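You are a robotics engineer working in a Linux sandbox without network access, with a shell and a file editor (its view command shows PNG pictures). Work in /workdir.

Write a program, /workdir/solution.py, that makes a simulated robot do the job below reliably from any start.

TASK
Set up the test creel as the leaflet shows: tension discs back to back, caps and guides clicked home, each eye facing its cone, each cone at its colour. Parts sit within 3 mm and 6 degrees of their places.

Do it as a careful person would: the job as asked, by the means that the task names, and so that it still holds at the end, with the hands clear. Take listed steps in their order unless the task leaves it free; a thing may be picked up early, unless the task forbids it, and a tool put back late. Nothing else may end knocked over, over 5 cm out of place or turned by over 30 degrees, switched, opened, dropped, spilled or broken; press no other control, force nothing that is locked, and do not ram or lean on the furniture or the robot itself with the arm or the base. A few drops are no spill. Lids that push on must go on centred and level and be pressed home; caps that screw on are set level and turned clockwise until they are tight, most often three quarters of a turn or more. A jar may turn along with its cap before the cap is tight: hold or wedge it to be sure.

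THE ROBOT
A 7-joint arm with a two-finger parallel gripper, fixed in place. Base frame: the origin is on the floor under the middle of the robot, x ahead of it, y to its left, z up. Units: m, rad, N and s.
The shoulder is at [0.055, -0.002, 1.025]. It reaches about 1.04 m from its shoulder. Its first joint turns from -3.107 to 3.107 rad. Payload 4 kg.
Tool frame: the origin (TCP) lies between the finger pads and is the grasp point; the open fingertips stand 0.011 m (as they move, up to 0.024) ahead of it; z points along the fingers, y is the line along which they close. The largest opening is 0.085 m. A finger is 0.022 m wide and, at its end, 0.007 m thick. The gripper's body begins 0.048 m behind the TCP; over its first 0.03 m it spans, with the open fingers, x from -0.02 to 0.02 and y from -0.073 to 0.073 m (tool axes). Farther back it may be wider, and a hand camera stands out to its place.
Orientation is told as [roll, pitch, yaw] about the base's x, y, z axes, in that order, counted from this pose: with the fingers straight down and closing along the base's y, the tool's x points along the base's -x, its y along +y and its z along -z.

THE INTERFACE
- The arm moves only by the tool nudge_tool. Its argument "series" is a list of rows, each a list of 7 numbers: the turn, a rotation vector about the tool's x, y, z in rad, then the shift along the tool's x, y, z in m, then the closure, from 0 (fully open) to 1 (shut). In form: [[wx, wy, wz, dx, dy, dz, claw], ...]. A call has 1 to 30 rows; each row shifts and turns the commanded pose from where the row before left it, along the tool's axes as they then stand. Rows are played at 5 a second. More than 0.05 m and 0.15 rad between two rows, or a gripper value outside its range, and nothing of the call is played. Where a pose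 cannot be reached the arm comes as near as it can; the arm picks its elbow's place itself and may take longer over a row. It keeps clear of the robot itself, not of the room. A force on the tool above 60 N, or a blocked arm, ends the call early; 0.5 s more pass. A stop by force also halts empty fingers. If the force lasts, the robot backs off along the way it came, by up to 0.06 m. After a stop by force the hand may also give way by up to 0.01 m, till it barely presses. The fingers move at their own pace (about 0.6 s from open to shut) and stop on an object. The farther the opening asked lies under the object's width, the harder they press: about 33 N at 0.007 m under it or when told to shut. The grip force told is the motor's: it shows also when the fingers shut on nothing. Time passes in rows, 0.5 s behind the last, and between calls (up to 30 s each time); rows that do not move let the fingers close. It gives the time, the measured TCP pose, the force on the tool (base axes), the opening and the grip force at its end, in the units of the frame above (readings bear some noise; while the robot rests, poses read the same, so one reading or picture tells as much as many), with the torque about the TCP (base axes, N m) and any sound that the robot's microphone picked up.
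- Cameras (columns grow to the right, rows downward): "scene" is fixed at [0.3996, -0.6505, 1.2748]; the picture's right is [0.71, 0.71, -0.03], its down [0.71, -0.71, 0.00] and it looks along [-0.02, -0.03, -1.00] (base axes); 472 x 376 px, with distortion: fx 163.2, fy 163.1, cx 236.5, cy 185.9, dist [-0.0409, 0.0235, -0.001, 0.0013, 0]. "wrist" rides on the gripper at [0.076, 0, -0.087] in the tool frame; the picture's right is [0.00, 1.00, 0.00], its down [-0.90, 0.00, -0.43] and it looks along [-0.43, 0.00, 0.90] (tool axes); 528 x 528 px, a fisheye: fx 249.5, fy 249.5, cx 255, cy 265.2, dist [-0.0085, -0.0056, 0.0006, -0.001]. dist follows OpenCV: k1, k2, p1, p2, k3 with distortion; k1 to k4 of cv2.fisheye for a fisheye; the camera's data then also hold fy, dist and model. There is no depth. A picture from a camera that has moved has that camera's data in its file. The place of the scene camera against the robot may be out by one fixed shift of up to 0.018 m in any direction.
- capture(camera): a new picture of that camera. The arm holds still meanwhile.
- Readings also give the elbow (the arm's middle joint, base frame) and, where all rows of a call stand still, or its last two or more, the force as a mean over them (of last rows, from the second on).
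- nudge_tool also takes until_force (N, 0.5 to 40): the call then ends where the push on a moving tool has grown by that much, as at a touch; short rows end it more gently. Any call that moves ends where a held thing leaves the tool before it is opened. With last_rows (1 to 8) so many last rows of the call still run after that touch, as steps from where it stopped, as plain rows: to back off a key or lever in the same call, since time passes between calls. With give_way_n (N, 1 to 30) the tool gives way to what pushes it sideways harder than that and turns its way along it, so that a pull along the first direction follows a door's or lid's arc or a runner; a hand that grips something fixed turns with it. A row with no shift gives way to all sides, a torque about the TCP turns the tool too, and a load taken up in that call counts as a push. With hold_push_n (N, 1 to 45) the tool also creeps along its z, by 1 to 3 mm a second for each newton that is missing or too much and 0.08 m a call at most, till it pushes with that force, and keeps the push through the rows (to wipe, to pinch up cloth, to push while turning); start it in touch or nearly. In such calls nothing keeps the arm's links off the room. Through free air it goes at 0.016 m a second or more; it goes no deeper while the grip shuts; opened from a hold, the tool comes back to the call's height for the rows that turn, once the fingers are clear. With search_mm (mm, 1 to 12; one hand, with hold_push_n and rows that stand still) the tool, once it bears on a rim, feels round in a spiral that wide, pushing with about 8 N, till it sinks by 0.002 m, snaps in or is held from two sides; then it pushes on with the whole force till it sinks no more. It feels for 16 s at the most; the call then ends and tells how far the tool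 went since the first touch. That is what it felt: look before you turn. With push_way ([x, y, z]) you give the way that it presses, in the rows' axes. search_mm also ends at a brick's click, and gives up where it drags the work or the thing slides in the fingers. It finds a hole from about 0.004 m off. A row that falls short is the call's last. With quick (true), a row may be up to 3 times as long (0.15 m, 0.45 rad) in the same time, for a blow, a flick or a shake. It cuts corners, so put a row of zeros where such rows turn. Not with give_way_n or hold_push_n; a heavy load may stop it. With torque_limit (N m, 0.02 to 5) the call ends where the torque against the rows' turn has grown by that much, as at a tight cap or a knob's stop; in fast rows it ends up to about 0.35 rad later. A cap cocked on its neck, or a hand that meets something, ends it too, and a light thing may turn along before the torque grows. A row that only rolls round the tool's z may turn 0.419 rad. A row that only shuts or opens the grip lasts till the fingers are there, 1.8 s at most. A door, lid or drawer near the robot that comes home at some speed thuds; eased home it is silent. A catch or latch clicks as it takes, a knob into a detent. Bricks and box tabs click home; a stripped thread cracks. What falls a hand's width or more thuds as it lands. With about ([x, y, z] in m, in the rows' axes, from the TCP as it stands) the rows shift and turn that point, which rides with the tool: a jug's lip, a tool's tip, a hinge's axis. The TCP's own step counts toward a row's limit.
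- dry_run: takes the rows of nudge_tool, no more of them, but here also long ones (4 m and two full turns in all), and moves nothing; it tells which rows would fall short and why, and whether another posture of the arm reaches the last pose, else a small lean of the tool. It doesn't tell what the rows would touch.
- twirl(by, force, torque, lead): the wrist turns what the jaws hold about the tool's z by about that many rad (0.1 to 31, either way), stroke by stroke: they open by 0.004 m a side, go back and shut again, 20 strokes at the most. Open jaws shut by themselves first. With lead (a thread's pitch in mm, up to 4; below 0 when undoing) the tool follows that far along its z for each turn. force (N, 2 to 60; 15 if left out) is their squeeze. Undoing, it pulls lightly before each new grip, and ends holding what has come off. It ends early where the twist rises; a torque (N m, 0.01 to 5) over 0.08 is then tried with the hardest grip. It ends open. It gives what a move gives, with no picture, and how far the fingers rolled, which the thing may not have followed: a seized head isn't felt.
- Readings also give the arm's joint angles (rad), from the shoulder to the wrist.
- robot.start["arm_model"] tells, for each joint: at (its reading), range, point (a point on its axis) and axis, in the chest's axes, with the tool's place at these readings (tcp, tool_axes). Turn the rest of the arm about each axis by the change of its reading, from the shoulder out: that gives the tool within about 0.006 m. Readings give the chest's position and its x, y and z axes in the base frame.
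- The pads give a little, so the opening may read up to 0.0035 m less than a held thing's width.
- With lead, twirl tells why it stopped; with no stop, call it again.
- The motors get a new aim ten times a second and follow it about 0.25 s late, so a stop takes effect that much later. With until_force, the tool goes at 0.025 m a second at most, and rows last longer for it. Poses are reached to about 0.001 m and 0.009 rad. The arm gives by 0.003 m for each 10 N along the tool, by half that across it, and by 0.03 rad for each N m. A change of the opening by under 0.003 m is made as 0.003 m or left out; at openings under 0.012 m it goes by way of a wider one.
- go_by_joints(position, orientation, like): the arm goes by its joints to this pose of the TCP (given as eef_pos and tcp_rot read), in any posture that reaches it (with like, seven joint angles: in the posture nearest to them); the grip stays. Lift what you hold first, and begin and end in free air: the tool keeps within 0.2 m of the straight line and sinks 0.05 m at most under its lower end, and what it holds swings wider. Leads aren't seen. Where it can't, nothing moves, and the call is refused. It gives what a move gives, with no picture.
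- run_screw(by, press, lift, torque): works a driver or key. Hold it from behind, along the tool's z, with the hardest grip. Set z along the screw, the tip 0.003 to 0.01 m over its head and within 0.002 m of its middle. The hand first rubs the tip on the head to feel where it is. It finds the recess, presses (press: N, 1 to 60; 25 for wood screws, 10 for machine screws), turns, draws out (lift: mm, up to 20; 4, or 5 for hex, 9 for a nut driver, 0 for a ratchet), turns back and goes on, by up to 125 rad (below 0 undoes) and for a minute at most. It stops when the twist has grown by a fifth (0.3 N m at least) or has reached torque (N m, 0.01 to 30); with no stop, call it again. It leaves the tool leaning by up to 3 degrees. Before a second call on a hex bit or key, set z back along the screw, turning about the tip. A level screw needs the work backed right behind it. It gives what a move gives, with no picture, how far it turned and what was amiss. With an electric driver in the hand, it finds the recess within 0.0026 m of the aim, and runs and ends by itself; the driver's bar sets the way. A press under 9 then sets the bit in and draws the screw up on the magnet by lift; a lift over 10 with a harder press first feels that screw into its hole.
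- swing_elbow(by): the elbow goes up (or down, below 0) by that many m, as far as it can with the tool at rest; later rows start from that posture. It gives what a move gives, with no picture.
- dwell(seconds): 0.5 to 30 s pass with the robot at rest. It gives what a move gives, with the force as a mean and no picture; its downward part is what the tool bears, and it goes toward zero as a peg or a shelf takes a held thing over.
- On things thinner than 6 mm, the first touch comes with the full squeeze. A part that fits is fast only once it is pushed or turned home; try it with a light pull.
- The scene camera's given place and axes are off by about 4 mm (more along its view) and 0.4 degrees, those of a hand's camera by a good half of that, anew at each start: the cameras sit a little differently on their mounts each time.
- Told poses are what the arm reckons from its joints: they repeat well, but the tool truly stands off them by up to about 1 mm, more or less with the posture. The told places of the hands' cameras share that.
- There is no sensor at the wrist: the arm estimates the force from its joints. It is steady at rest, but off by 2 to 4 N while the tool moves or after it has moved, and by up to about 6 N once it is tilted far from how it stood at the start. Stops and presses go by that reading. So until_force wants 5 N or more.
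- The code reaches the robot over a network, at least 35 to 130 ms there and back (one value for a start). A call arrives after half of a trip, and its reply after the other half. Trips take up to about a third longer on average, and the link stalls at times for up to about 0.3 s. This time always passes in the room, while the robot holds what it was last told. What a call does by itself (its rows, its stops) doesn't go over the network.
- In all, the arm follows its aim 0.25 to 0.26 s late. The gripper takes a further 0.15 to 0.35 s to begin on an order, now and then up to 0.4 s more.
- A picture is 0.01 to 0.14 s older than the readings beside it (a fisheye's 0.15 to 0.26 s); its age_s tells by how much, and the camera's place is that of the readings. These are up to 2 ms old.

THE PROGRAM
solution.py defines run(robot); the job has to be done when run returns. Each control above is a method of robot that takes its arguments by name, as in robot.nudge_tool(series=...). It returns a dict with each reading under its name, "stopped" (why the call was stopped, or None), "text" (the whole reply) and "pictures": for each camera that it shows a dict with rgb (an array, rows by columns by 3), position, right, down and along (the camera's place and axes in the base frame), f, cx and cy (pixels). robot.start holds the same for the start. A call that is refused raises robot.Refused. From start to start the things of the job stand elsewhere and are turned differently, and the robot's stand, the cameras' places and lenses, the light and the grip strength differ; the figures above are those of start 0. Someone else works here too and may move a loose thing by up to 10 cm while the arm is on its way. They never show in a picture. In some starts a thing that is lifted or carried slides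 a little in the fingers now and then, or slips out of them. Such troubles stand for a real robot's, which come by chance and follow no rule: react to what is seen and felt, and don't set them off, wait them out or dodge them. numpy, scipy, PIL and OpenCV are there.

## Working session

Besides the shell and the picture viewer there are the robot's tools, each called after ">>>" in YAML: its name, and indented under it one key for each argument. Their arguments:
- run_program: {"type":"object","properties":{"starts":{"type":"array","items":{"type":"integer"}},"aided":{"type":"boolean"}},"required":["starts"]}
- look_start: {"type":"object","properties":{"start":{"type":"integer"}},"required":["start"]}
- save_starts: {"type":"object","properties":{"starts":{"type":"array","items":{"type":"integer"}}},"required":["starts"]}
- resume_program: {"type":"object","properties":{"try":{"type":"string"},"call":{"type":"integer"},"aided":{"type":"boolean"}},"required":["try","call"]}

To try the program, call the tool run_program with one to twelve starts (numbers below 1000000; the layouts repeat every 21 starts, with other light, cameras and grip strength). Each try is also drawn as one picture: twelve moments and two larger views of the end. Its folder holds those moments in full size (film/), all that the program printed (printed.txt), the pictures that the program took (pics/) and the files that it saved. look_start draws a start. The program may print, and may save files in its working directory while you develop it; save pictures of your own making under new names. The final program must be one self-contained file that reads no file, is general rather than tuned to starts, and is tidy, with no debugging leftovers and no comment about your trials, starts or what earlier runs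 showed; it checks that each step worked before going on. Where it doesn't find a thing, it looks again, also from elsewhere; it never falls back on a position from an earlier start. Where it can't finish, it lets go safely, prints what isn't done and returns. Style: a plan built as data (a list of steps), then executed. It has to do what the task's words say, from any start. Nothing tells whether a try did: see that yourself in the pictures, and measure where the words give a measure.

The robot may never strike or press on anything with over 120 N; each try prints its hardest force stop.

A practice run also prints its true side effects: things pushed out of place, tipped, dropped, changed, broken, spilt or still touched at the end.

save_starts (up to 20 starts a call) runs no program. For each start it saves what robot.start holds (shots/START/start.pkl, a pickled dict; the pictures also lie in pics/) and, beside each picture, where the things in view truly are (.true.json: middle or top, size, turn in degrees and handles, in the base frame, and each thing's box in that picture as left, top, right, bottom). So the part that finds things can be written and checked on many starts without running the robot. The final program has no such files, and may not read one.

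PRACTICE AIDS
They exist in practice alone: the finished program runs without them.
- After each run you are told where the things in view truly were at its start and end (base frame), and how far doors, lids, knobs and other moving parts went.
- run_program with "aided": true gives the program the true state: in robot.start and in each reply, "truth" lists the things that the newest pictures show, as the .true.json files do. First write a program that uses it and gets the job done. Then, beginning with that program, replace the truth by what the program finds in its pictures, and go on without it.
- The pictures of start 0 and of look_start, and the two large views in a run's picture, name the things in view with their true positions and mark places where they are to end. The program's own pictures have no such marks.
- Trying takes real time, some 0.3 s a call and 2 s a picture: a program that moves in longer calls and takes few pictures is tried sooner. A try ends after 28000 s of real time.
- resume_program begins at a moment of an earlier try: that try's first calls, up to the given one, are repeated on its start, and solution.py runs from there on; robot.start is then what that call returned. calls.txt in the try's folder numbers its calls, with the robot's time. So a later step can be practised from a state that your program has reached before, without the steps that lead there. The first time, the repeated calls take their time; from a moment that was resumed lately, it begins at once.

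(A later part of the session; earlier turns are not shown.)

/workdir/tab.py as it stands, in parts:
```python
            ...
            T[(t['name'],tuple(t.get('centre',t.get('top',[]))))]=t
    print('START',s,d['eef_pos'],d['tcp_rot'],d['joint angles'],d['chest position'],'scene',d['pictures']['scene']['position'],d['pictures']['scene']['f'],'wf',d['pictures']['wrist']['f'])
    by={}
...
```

View /workdir/v/b.png

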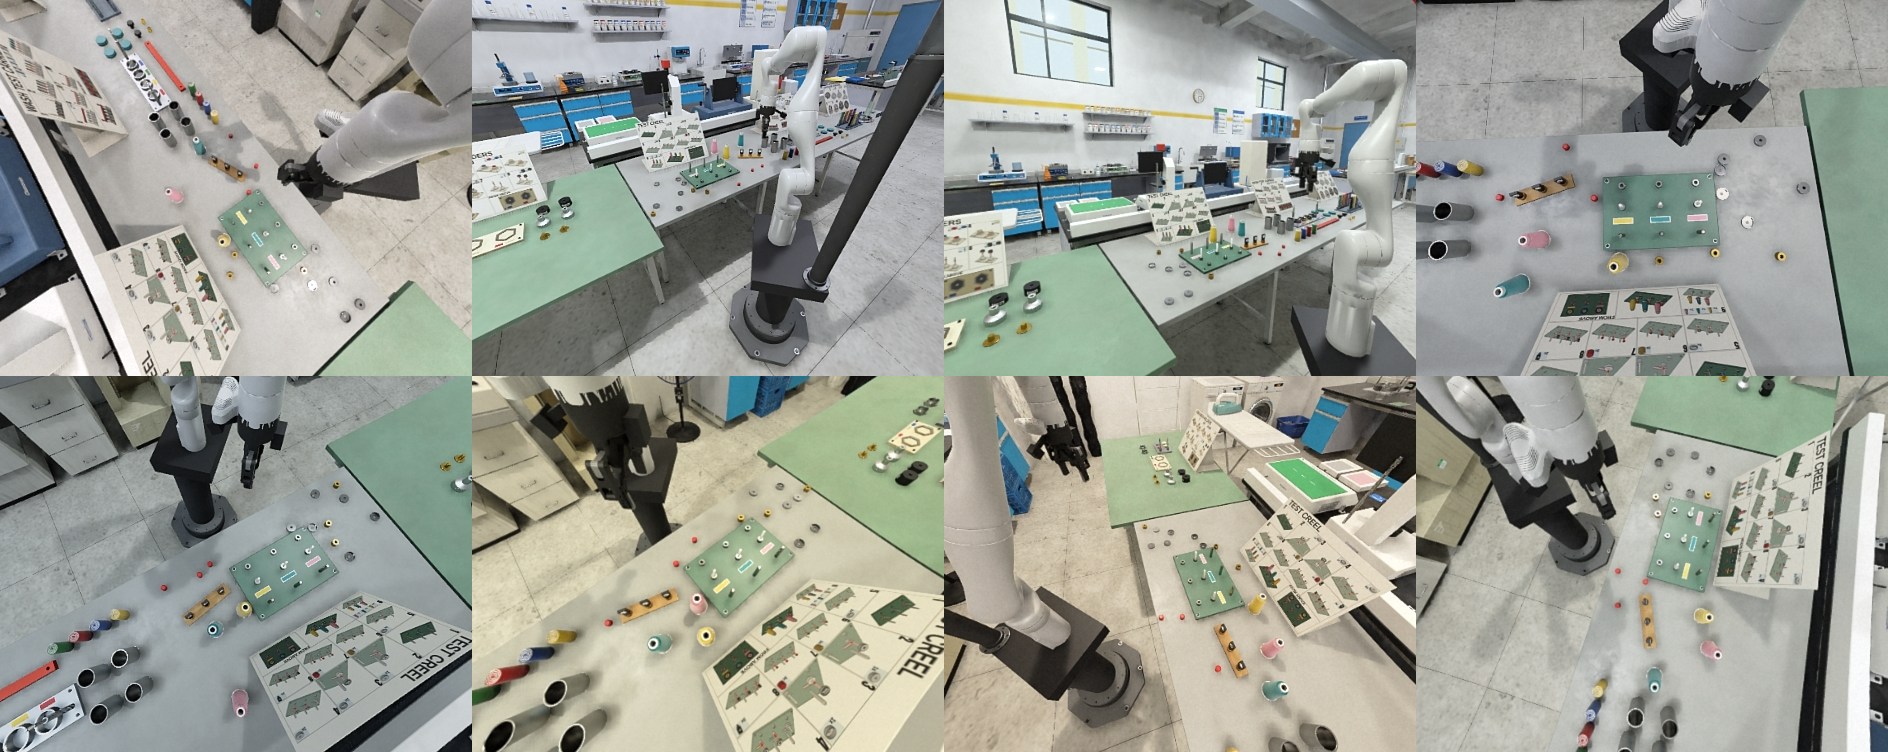

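View /workdir/v/a.png

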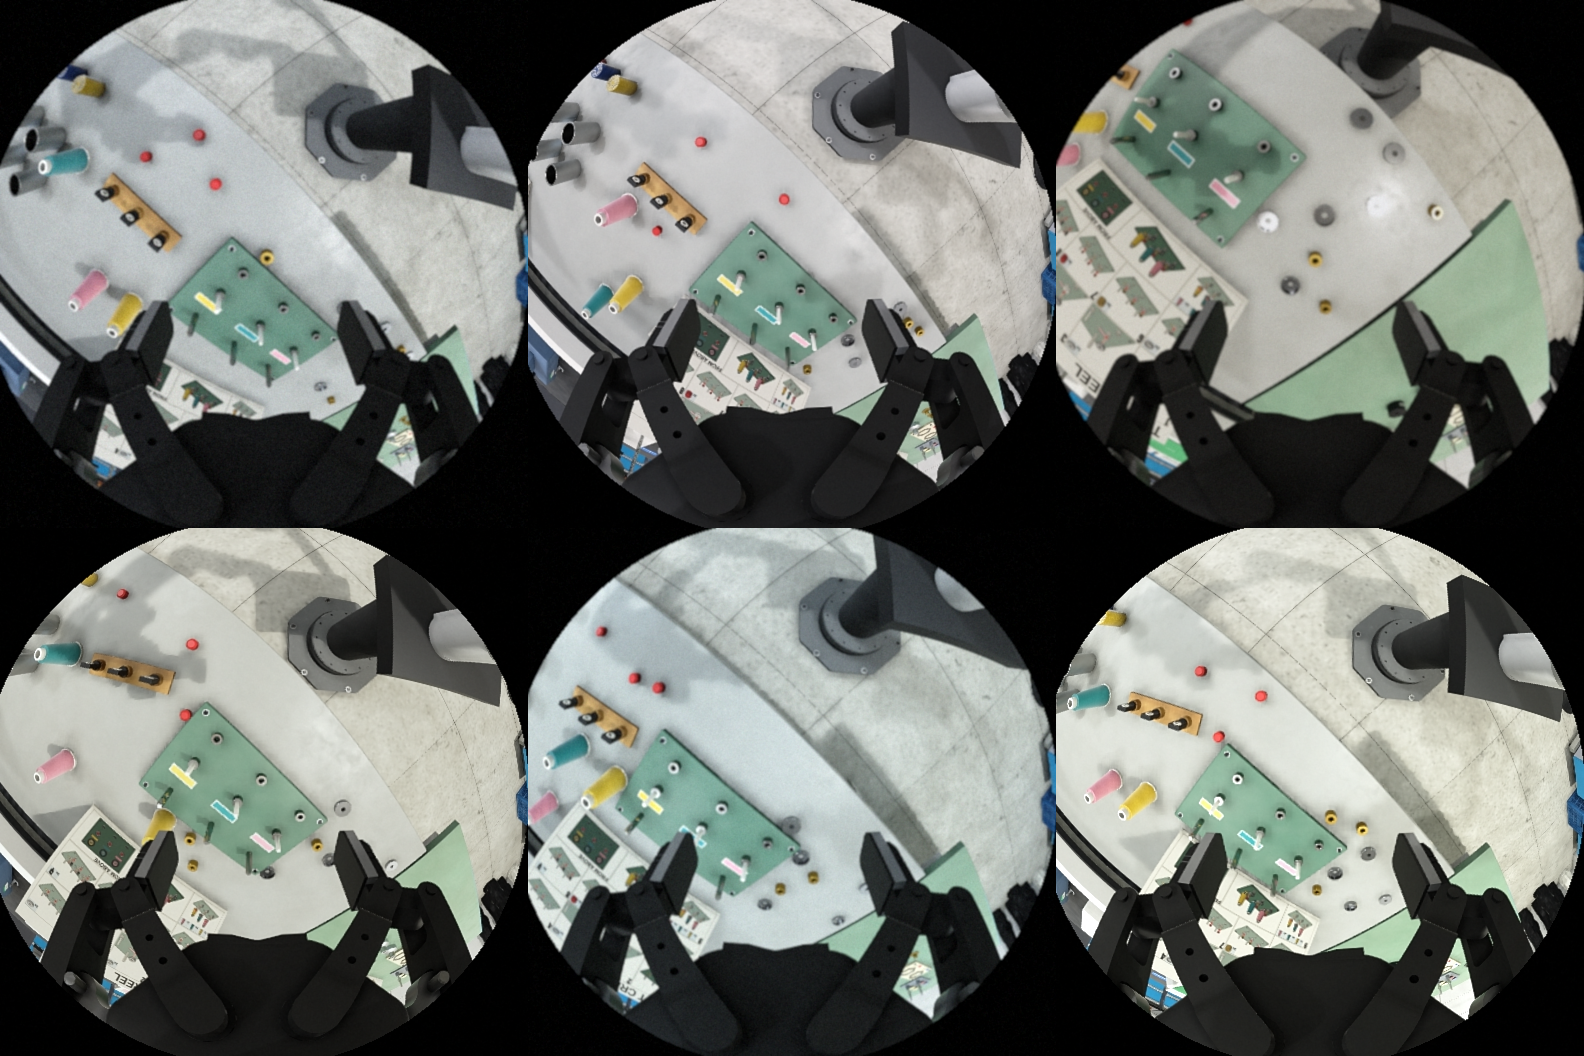

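```bash
cd /workdir; cat > cam.py <<'E'
import numpy as np, cv2, json, pickle
def load(path):
    c=json.load(open(path.replace('.png','.json')))
    c['rgb']=cv2.imread(path)[:,:,::-1].copy()
    return c
def axes(c): return np.array([c['right'],c['down'],c['along']],float)
def project(c,P):
    P=np.asarray(P,float); q=(P-np.array(c['position']))@axes(c).T
    x,y,z=q[...,0],q[...,1],q[...,2]
    k=c['dist']
    if c['model']=='fisheye':
        r=np.hypot(x,y)+1e-12; t=np.arctan2(r,z); t2=t*t
        d=t*(1+t2*(k[0]+t2*(k[1]+t2*(k[2]+t2*k[3]))))
        u,v=x/r*d,y/r*d
    else:
        z=np.maximum(z,1e-3)
        a,b=x/z,y/z; r2=a*a+b*b; s=1+r2*(k[0]+r2*(k[1]+r2*k[4]))
        u=a*s+2*k[2]*a*b+k[3]*(r2+2*a*a); v=b*s+k[2]*(r2+2*b*b)+2*k[3]*a*b
    return np.stack([c['f']*u+c['cx'],c['fy']*v+c['cy']],-1)
def rays(c,uv):
    uv=np.asarray(uv,float); sh=uv.shape[:-1]; uv=uv.reshape(-1,2)
    k=c['dist']
    if c['model']=='fisheye':
        a=(uv[:,0]-c['cx'])/c['f']; b=(uv[:,1]-c['cy'])/c['fy']; d=np.hypot(a,b)+1e-12; t=d.copy()
        for _ in range(8):
            t2=t*t; t=d/(1+t2*(k[0]+t2*(k[1]+t2*(k[2]+t2*k[3]))))
        q=np.stack([a/d*np.sin(t),b/d*np.sin(t),np.cos(t)],-1)
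    else:
        K=np.array([[c['f'],0,c['cx']],[0,c['fy'],c['cy']],[0,0,1]])
        p=cv2.undistortPoints(uv[:,None],K,np.array(k,float))[:,0]
        q=np.c_[p,np.ones(len(p))]; q/=np.linalg.norm(q,axis=1)[:,None]
    return (q@axes(c)).reshape(sh+(3,))
def onplane(c,uv,z):
    d=rays(c,uv); p=np.array(c['position'])
    return p+d*((z-p[2])/d[...,2])[...,None]
def ortho(c,x0,x1,y0,y1,z,res):
    X,Y=np.meshgrid(np.arange(x0,x1,res),np.arange(y1,y0,-res))
    uv=project(c,np.stack([X,Y,np.full_like(X,z)],-1)).astype(np.float32)
    return cv2.remap(c['rgb'],uv[...,0],uv[...,1],cv2.INTER_CUBIC)
def save(p,rgb): cv2.imwrite(p,np.ascontiguousarray(rgb[:,:,::-1]))
def grid(ims,n):
    h=max(i.shape[0] for i in ims); w=max(i.shape[1] for i in ims)
    ims=[np.pad(i,((0,h-i.shape[0]),(0,w-i.shape[1]),(0,0))) for i in ims]
    while len(ims)%n: ims.append(np.zeros_like(ims[0]))
    return np.vstack([np.hstack(ims[i:i+n]) for i in range(0,len(ims),n)])
E
python3 -c "
from cam import *
ims=[]
for s in range(21):
    c=load(f'shots/{s}/pics/000_scene.png')
    o=ortho(c,-0.1,1.0,-1.0,0.2,0.745,0.003).copy()
    for x in np.arange(0,1,0.2):
        for y in np.arange(-0.8,0.2,0.2): cv2.circle(o,(int((x+.1)/.003),int((.2-y)/.003)),1,(255,0,255),-1)
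    cv2.putText(o,str(s),(5,20),0,0.7,(255,0,0),2)
    ims.append(o)
save('v/a.png',grid(ims[:10],5)); save('v/b.png',grid(ims[10:20],5))
"
```

```text
(no output)
```

View /workdir/v/a.png

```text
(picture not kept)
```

View /workdir/v/b.png

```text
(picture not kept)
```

```bash
cd /workdir; cat > lib0.py <<'E'
import numpy as np, cv2, pickle
from scipy.spatial.transform import Rotation as Rot
R0=np.diag([-1.,1,-1])
def rot_of(r): return Rot.from_euler('xyz',r['tcp_rot']).as_matrix()@R0
def down(yaw,tilt=0.):
    return Rot.from_euler('z',yaw).as_matrix()@Rot.from_euler('y',tilt).as_matrix()@R0
class Arm:
    def __init__(s,robot):
        s.robot=robot; s.r=robot.start; s.claw=0.
    @property
    def p(s): return np.array(s.r['eef_pos'])
    @property
    def R(s): return rot_of(s.r)
    def rows(s,p,R,step=0.04,p0=None,Ra=None):
        p0=s.p if p0 is None else p0; Ra=s.R if Ra is None else Ra
        w=Rot.from_matrix(Ra.T@R).as_rotvec(); d=np.array(p)-p0
        n=max(1,int(np.ceil(max(np.linalg.norm(d)/step,np.linalg.norm(w)/0.14))))
        out=[]; Rc=Ra
        for i in range(n):
            out.append([*(w/n),*(Rc.T@d/n),s.claw]); Rc=Rc@Rot.from_rotvec(w/n).as_matrix()
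        return [[float(v) for v in r] for r in out]
    def move(s,p,R=None,step=0.04,**kw):
        R=s.R if R is None else R
        rows=s.rows(p,R,step)
        for i in range(0,len(rows),30):
            s.r=s.robot.nudge_tool(series=rows[i:i+30],**kw)
            if s.r['stopped']: break
        e=s.p-np.array(p)
        print('move',np.round(p,4),'err',np.round(e*1000,1),'rot',np.round(Rot.from_matrix(R.T@s.R).as_rotvec(),4),s.r['stopped'],'F',s.r['ft_force'],'w',s.r['width'],'t',s.r['time_s'],s.r['joint angles'],list(s.r['pictures']))
        return s.r
    def grip(s,w):
        s.claw=float(np.clip(1-w/0.085,0,1))
        s.r=s.robot.nudge_tool(series=[[0,0,0,0,0,0,s.claw]])
        print('grip',w,s.r['width'],s.r['finger_force'],s.r['eef_pos'],s.r['ft_force'],s.r['time_s'])
        return s.r
    def cap(s,c='wrist'):
        r=s.robot.capture(camera=c); return r['pictures'][c]
E
cat lib0.py > solution.py; cat >> solution.py <<'E'
def run(robot):
    a=Arm(robot)
    y=-np.pi/4
    a.move([0.45,-0.45,1.05],down(y)); print(a.r['text']); print(a.r.keys())
    r=robot.capture(camera='wrist'); print(r['text'],r.keys())
    a.move([0.56,-0.56,1.0],down(y,-1.2)); a.cap()
    a.move([0.56,-0.56,0.92],down(y,-1.2)); a.cap()
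    a.move([0.62,-0.50,0.92],down(y,-1.2)); a.cap()
    a.move([0.50,-0.62,0.92],down(y,-1.2)); a.cap()
    a.cap('scene')
    a.move([0.45,-0.45,0.95],down(y)); a.cap()
    a.move([0.45,-0.45,0.88],down(y)); a.cap()
    a.move([0.60,-0.19,0.88],down(y)); a.cap()
    a.move([0.60,-0.19,0.79],down(y)); a.cap()
    a.move([0.47,-0.22,0.79],down(y)); a.cap()
    a.move([0.47,-0.22,0.9],down(y)); 
    a.move([0.223,-0.516,0.9],down(y)); a.cap()
    a.move([0.223,-0.516,0.83],down(y)); a.cap()
    a.move([0.143,-0.496,0.83],down(y)); a.cap()
    a.move([0.143,-0.496,0.9],down(y)); 
    a.move([0.287,-0.615,0.88],down(y)); a.cap()
    for w in (0.07,0.06,0.05,0.04,0.03,0.02,0.01,0): a.grip(w); a.cap()
E
```

```text
(no output)
```

>>> run_program:
  starts: [0]

```text
start 0: the program ran to its end; ended at 41 s after 47 calls; force stops 0; side effects: none; picture: runs/004_start0/film.png
truly, at the start (base frame, m): tension disc middle [0.649, -0.127, 0.744], turned -124.0 degrees; tension disc middle [0.75, -0.273, 0.744], turned -154.0 degrees; tension weight middle [0.44, -0.236, 0.748], turned -168.0 degrees; pink sample cone middle [0.287, -0.615, 0.792], turned -34.0 degrees; tension disc middle [0.579, -0.137, 0.744], turned -124.0 degrees; tension disc middle [0.6, -0.23, 0.744], turned 33.0 degrees; tension weight middle [0.648, -0.058, 0.748], turned -58.0 degrees; teal sample cone middle [0.333, -0.769, 0.792], turned 169.0 degrees; tension disc middle [0.528, -0.279, 0.744], turned -165.0 degrees; tension disc middle [0.391, -0.309, 0.744], turned -19.0 degrees; tension weight middle [0.485, -0.19, 0.748], turned -97.0 degrees; yellow sample cone middle [0.394, -0.697, 0.792], turned 135.0 degrees; post cap middle [0.143, -0.496, 0.748], turned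 -50.0 degrees; eye guide middle [0.252, -0.463, 0.774], turned -118.0 degrees; post cap middle [0.109, -0.665, 0.748], turned -179.0 degrees; eye guide middle [0.223, -0.516, 0.774], turned -118.0 degrees
truly, at the end (base frame, m): tension disc middle [0.649, -0.127, 0.744], turned -124.0 degrees; tension disc middle [0.75, -0.273, 0.744], turned -154.0 degrees; tension weight middle [0.44, -0.236, 0.748], turned -168.0 degrees; pink sample cone middle [0.287, -0.615, 0.792], turned -34.0 degrees; tension disc middle [0.579, -0.137, 0.744], turned -124.0 degrees; tension disc middle [0.6, -0.23, 0.744], turned 33.0 degrees; tension weight middle [0.648, -0.058, 0.748], turned -58.0 degrees; teal sample cone middle [0.333, -0.769, 0.792], turned 169.0 degrees; tension disc middle [0.528, -0.279, 0.744], turned -165.0 degrees; tension disc middle [0.391, -0.309, 0.744], turned -19.0 degrees; tension weight middle [0.485, -0.19, 0.748], turned -97.0 degrees; yellow sample cone middle [0.394, -0.697, 0.792], turned 135.0 degrees; post cap middle [0.143, -0.496, 0.748], turned -50.0 degrees; eye guide middle [0.252, -0.463, 0.774], turned -118.0 degrees; post cap middle [0.109, -0.665, 0.748], turned -179.0 degrees; eye guide middle [0.223, -0.516, 0.774], turned -118.0 degrees
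 2.0, -0.2] w 0.0852 t 9.4 [-1.48, 0.998, -0.693, 1.726, 0.038, -0.569, -2.555] []
move [ 0.45 -0.45  0.95] err [-0.1 -0.2 -0.3] rot [ 0.005  -0.002   0.0016] None F [-0.4, -0.5, 0.1] w 0.0852 t 13.0 [-0.705, 0.764, 0.333, 1.054, -0.229, 1.354, -2.929] []
move [ 0.45 -0.45  0.88] err [ 0.1 -1.   0.1] rot [-0.004  -0.      0.0006] None F [0.4, 0.3, 0.1] w 0.0852 t 14.1 [-0.716, 0.826, 0.304, 1.162, -0.243, 1.189, -2.909] []
move [ 0.6  -0.19  0.88] err [-0.7  1.9 -0.3] rot [ 0.005   0.002  -0.0004] None F [1.1, 0.1, -0.3] w 0.0852 t 16.3 [0.141, 0.934, 1.016, 1.293, -0.777, 1.325, -3.067] []
move [ 0.6  -0.19  0.79] err [0.  0.  0.3] rot [ 0.002   0.003  -0.0014] None F [0.4, 0.2, -0.8] w 0.0852 t 18.3 [0.117, 1.047, 0.937, 1.37, -0.864, 1.159, -3.004] []
move [ 0.47 -0.22  0.79] err [ 0.1  0.  -0.3] rot [-0.006   0.     -0.0024] None F [1.3, 0.3, -0.3] w 0.0852 t 19.9 [0.08, 0.887, 0.949, 1.803, -0.894, 0.948, -2.656] []
move [ 0.47 -0.22  0.9 ] err [-0.4 -0.1  0.4] rot [ 0.004  -0.004   0.0066] None F [0.6, 0.4, -1.0] w 0.0852 t 21.5 [0.169, 0.724, 1.103, 1.696, -0.695, 1.166, -2.812] []
move [ 0.223 -0.516  0.9  ] err [ 1.6 -1.3 -1.7] rot [-0.007   0.002  -0.0084] None F [1.5, 0.6, -0.1] w 0.0852 t 24.1 [-0.766, 0.838, 0.976, 1.389, -0.7, 1.285, -2.135] []
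move [ 0.223 -0.516  0.83 ] err [-0.4  0.3  0.3] rot [0.006  0.     0.0016] None F [0.4, 0.5, -0.8] w 0.0852 t 25.1 [-0.773, 0.916, 0.925, 1.485, -0.773, 1.129, -2.084] []
move [ 0.143 -0.496  0.83 ] err [0.6 0.6 0.1] rot [ 0.006  -0.001   0.0016] None F [1.8, 0.8, -1.1] w 0.0852 t 26.5 [-0.869, 0.85, 0.927, 1.639, -0.764, 1.049, -1.897] []
move [ 0.143 -0.496  0.9  ] err [-0.8 -0.9 -1.3] rot [-0.004  -0.002   0.0016] None F [0.3, 0.2, -2.0] w 0.0852 t 28.3 [-0.85, 0.759, 0.99, 1.55, -0.67, 1.203, -1.963] []
move [ 0.287 -0.615  0.88 ] err [0.3 0.  0.8] rot [-0.004  -0.002   0.0016] None F [0.9, 0.6, -0.8] w 0.0852 t 30.6 [-0.93, 1.073, 0.901, 0.838, -0.768, 1.487, -2.374] []
grip 0.07 0.07 0.0 [0.2872, -0.6151, 0.88] [0.9, 1.0, -0.4] 32.6
grip 0.06 0.0604 0.0 [0.2872, -0.615, 0.8798] [0.9, 0.9, -0.4] 33.7
grip 0.05 0.0503 0.0 [0.2872, -0.615, 0.8799] [0.8, 1.0, -0.4] 34.9
grip 0.04 0.0405 0.0 [0.2872, -0.615, 0.8799] [0.8, 0.9, -0.5] 36.0
grip 0.03 0.0304 0.1 [0.2872, -0.615, 0.8799] [0.9, 1.0, -0.4] 37.2
grip 0.02 0.0204 0.1 [0.2872, -0.615, 0.8799] [0.9, 1.0, -0.5] 38.3
grip 0.01 0.0104 0.1 [0.2872, -0.615, 0.8799] [0.8, 1.0, -0.4] 39.3
grip 0 0.0 24.6 [0.2872, -0.615, 0.8799] [0.9, 0.8, -0.4] 40.6
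```

```bash
cd /workdir; head -50 runs/004_start0/printed.txt; ls runs/004_start0 runs/004_start0/*/; head runs/004_start0/calls.txt
```

```text
move [ 0.45 -0.45  1.05] err [ 0.4 -0.1  0.7] rot [-0.002   0.003   0.0036] None F [0.7, 1.0, -0.5] w 0.0852 t 2.1 [-0.82, 0.737, 0.108, 0.757, -0.073, 1.653, -3.037] []
time_s: 2.1
eef_pos: [0.4504, -0.4501, 1.0507]
tcp_rot: [0.002, 0.003, -0.789]
ft_force: [0.7, 1.0, -0.5]
wrist_torque: [-0.26, 0.13, 0.02]
width: 0.0852
finger_force: 0.0
joint angles: [-0.82, 0.737, 0.108, 0.757, -0.073, 1.653, -3.037]
elbow: [0.2489, -0.211, 1.3359]
joints allow a turn about the tool's z of: [0.0, -6.283]
chest position: [-0.0001, -0.0001, 1.0248]
chest axes: [[1.0, 0.0001, 0.0001], [-0.0001, 1.0, 0.0], [-0.0001, 0.0, 1.0]]
dict_keys(['stopped', 'text', 'time_s', 'eef_pos', 'tcp_rot', 'ft_force', 'wrist_torque', 'width', 'finger_force', 'joint angles', 'elbow', "joints allow a turn about the tool's z of", 'chest position', 'chest axes', 'pictures'])
taken dict_keys(['stopped', 'text', 'taken', 'pictures'])
move [ 0.56 -0.56  1.  ] err [0.3 0.3 0.8] rot [-0.0024 -0.004  -0.0055] None F [1.9, 1.4, 0.6] w 0.0852 t 5.3 [-1.286, 0.782, -0.639, 1.761, -0.269, -0.538, -2.491] []
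move [ 0.56 -0.56  0.92] err [-0.1  0.4 -0.5] rot [ 0.0005 -0.001   0.0056] None F [1.1, 1.7, 0.4] w 0.0852 t 6.5 [-1.288, 0.965, -0.653, 1.789, -0.162, -0.712, -2.503] []
move [ 0.62 -0.5   0.92] err [-0.7 -0.5 -0.6] rot [ 0.006  -0.001  -0.0023] None F [2.3, 1.3, -0.4] w 0.0852 t 7.8 [-1.087, 0.955, -0.625, 1.789, -0.354, -0.817, -2.445] []
move [ 0.5  -0.62  0.92] err [ 1.  -0.2 -0.3] rot [-0.006   0.002   0.0031] None F [1.7, 2.0, -0.2] w 0.0852 t 9.4 [-1.48, 0.998, -0.693, 1.726, 0.038, -0.569, -2.555] []
move [ 0.45 -0.45  0.95] err [-0.1 -0.2 -0.3] rot [ 0.005  -0.002   0.0016] None F [-0.4, -0.5, 0.1] w 0.0852 t 13.0 [-0.705, 0.764, 0.333, 1.054, -0.229, 1.354, -2.929] []
move [ 0.45 -0.45  0.88] err [ 0.1 -1.   0.1] rot [-0.004  -0.      0.0006] None F [0.4, 0.3, 0.1] w 0.0852 t 14.1 [-0.716, 0.826, 0.304, 1.162, -0.243, 1.189, -2.909] []
move [ 0.6  -0.19  0.88] err [-0.7  1.9 -0.3] rot [ 0.005   0.002  -0.0004] None F [1.1, 0.1, -0.3] w 0.0852 t 16.3 [0.141, 0.934, 1.016, 1.293, -0.777, 1.325, -3.067] []
move [ 0.6  -0.19  0.79] err [0.  0.  0.3] rot [ 0.002   0.003  -0.0014] None F [0.4, 0.2, -0.8] w 0.0852 t 18.3 [0.117, 1.047, 0.937, 1.37, -0.864, 1.159, -3.004] []
move [ 0.47 -0.22  0.79] err [ 0.1  0.  -0.3] rot [-0.006   0.     -0.0024] None F [1.3, 0.3, -0.3] w 0.0852 t 19.9 [0.08, 0.887, 0.949, 1.803, -0.894, 0.948, -2.656] []
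move [ 0.47 -0.22  0.9 ] err [-0.4 -0.1  0.4] rot [ 0.004  -0.004   0.0066] None F [0.6, 0.4, -1.0] w 0.0852 t 21.5 [0.169, 0.724, 1.103, 1.696, -0.695, 1.166, -2.812] []
move [ 0.223 -0.516  0.9  ] err [ 1.6 -1.3 -1.7] rot [-0.007   0.002  -0.0084] None F [1.5, 0.6, -0.1] w 0.0852 t 24.1 [-0.766, 0.838, 0.976, 1.389, -0.7, 1.285, -2.135] []
move [ 0.223 -0.516  0.83 ] err [-0.4  0.3  0.3] rot [0.006  0.     0.0016] None F [0.4, 0.5, -0.8] w 0.0852 t 25.1 [-0.773, 0.916, 0.925, 1.485, -0.773, 1.129, -2.084] []
move [ 0.143 -0.496  0.83 ] err [0.6 0.6 0.1] rot [ 0.006  -0.001   0.0016] None F [1.8, 0.8, -1.1] w 0.0852 t 26.5 [-0.869, 0.85, 0.927, 1.639, -0.764, 1.049, -1.897] []
move [ 0.143 -0.496  0.9  ] err [-0.8 -0.9 -1.3] rot [-0.004  -0.002   0.0016] None F [0.3, 0.2, -2.0] w 0.0852 t 28.3 [-0.85, 0.759, 0.99, 1.55, -0.67, 1.203, -1.963] []
move [ 0.287 -0.615  0.88 ] err [0.3 0.  0.8] rot [-0.004  -0.002   0.0016] None F [0.9, 0.6, -0.8] w 0.0852 t 30.6 [-0.93, 1.073, 0.901, 0.838, -0.768, 1.487, -2.374] []
grip 0.07 0.07 0.0 [0.2872, -0.6151, 0.88] [0.9, 1.0, -0.4] 32.6
grip 0.06 0.0604 0.0 [0.2872, -0.615, 0.8798] [0.9, 0.9, -0.4] 33.7
grip 0.05 0.0503 0.0 [0.2872, -0.615, 0.8799] [0.8, 1.0, -0.4] 34.9
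grip 0.04 0.0405 0.0 [0.2872, -0.615, 0.8799] [0.8, 0.9, -0.5] 36.0
grip 0.03 0.0304 0.1 [0.2872, -0.615, 0.8799] [0.9, 1.0, -0.4] 37.2
grip 0.02 0.0204 0.1 [0.2872, -0.615, 0.8799] [0.9, 1.0, -0.5] 38.3
grip 0.01 0.0104 0.1 [0.2872, -0.615, 0.8799] [0.8, 1.0, -0.4] 39.3
grip 0 0.0 24.6 [0.2872, -0.615, 0.8799] [0.9, 0.8, -0.4] 40.6
runs/004_start0:
calls.txt
film
film.png
pics
printed.txt
solution.py

runs/004_start0/film/:
00_0s.png
01_5s.png
02_5s.png
03_10s.png
04_16s.png
05_22s.png
06_22s.png
07_27s.png
08_33s.png
09_38s.png
10_38s.png
11_41s.png

runs/004_start0/pics/:
000_scene.json
000_scene.png
000_wrist.json
000_wrist.png
002_wrist.json
002_wrist.png
005_wrist.json
005_wrist.png
007_wrist.json
007_wrist.png
009_wrist.json
009_wrist.png
011_wrist.json
011_wrist.png
012_scene.json
012_scene.png
014_wrist.json
014_wrist.png
016_wrist.json
016_wrist.png
019_wrist.json
019_wrist.png
021_wrist.json
021_wrist.png
023_wrist.json
023_wrist.png
027_wrist.json
027_wrist.png
029_wrist.json
029_wrist.png
032_wrist.json
032_wrist.png
035_wrist.json
035_wrist.png
038_wrist.json
038_wrist.png
040_wrist.json
040_wrist.png
042_wrist.json
042_wrist.png
044_wrist.json
044_wrist.png
046_wrist.json
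046_wrist.png
049_wrist.json
049_wrist.png
051_wrist.json
051_wrist.png
053_wrist.json
053_wrist.png
1 2.1 s nudge_tool
2 2.2 s capture
3 5.3 s nudge_tool
4 5.3 s capture
5 6.5 s nudge_tool
6 6.6 s capture
7 7.8 s nudge_tool
8 7.8 s capture
9 9.4 s nudge_tool
10 9.5 s capture
```

View /workdir/runs/004_start0/film.png

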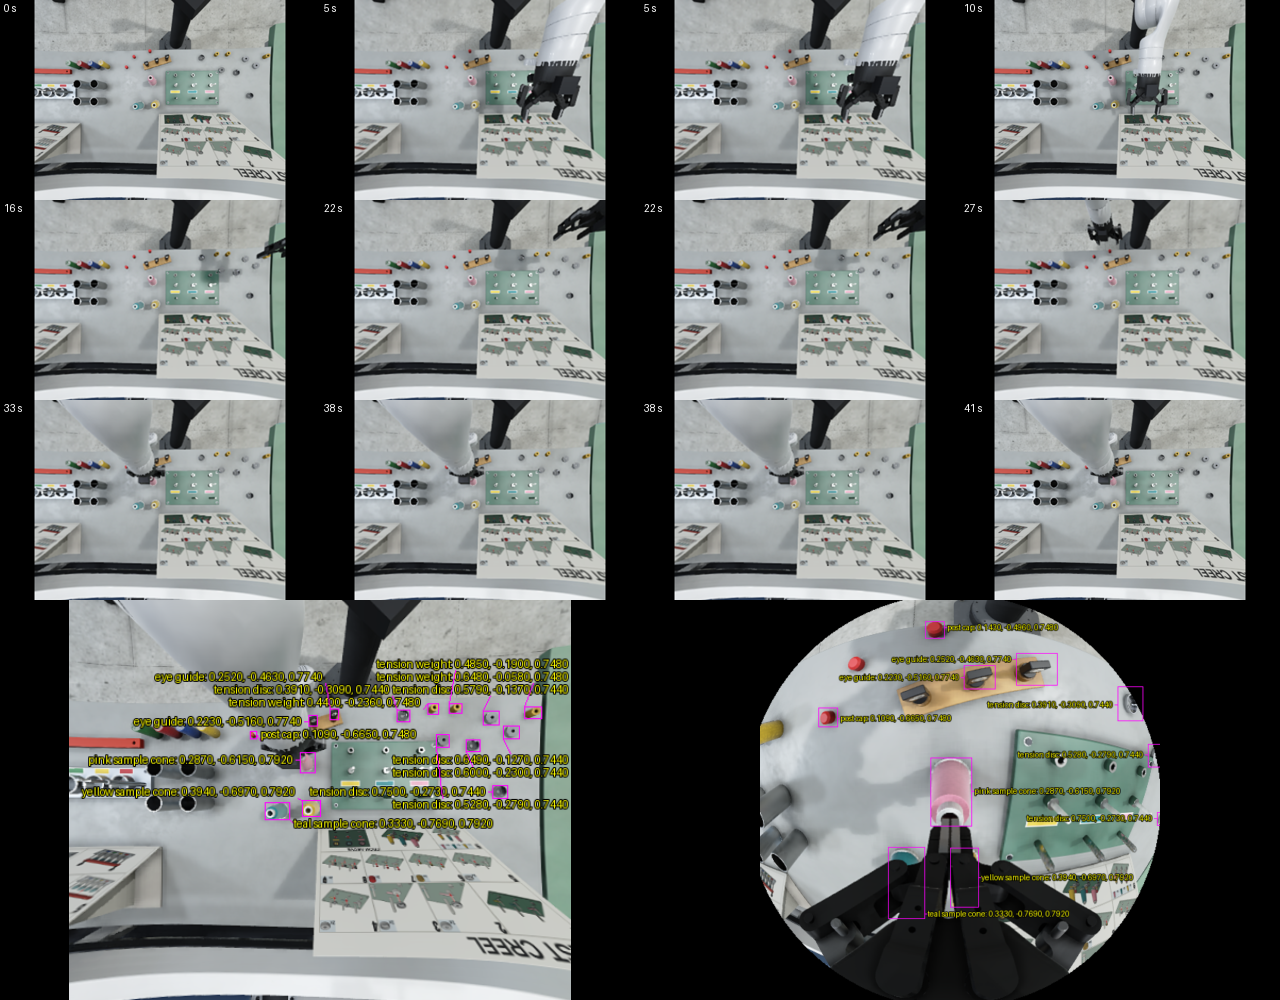

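```bash
cd /workdir; python3 -c "
from cam import *
d='runs/004_start0/pics/'
ims=[cv2.resize(load(d+f'{i:03d}_wrist.png')['rgb'][::-1,::-1],None,fx=1.7,fy=1.7,interpolation=cv2.INTER_CUBIC) for i in (5,7,9,11)]
save('v/a.png',grid(ims,2))
ims=[cv2.resize(load(d+f'{i:03d}_wrist.png')['rgb'][:400],None,fx=1.7,fy=1.7,interpolation=cv2.INTER_CUBIC) for i in (16,21,23,29)]
save('v/b.png',grid(ims,2))
"
```

```text
(no output)
```

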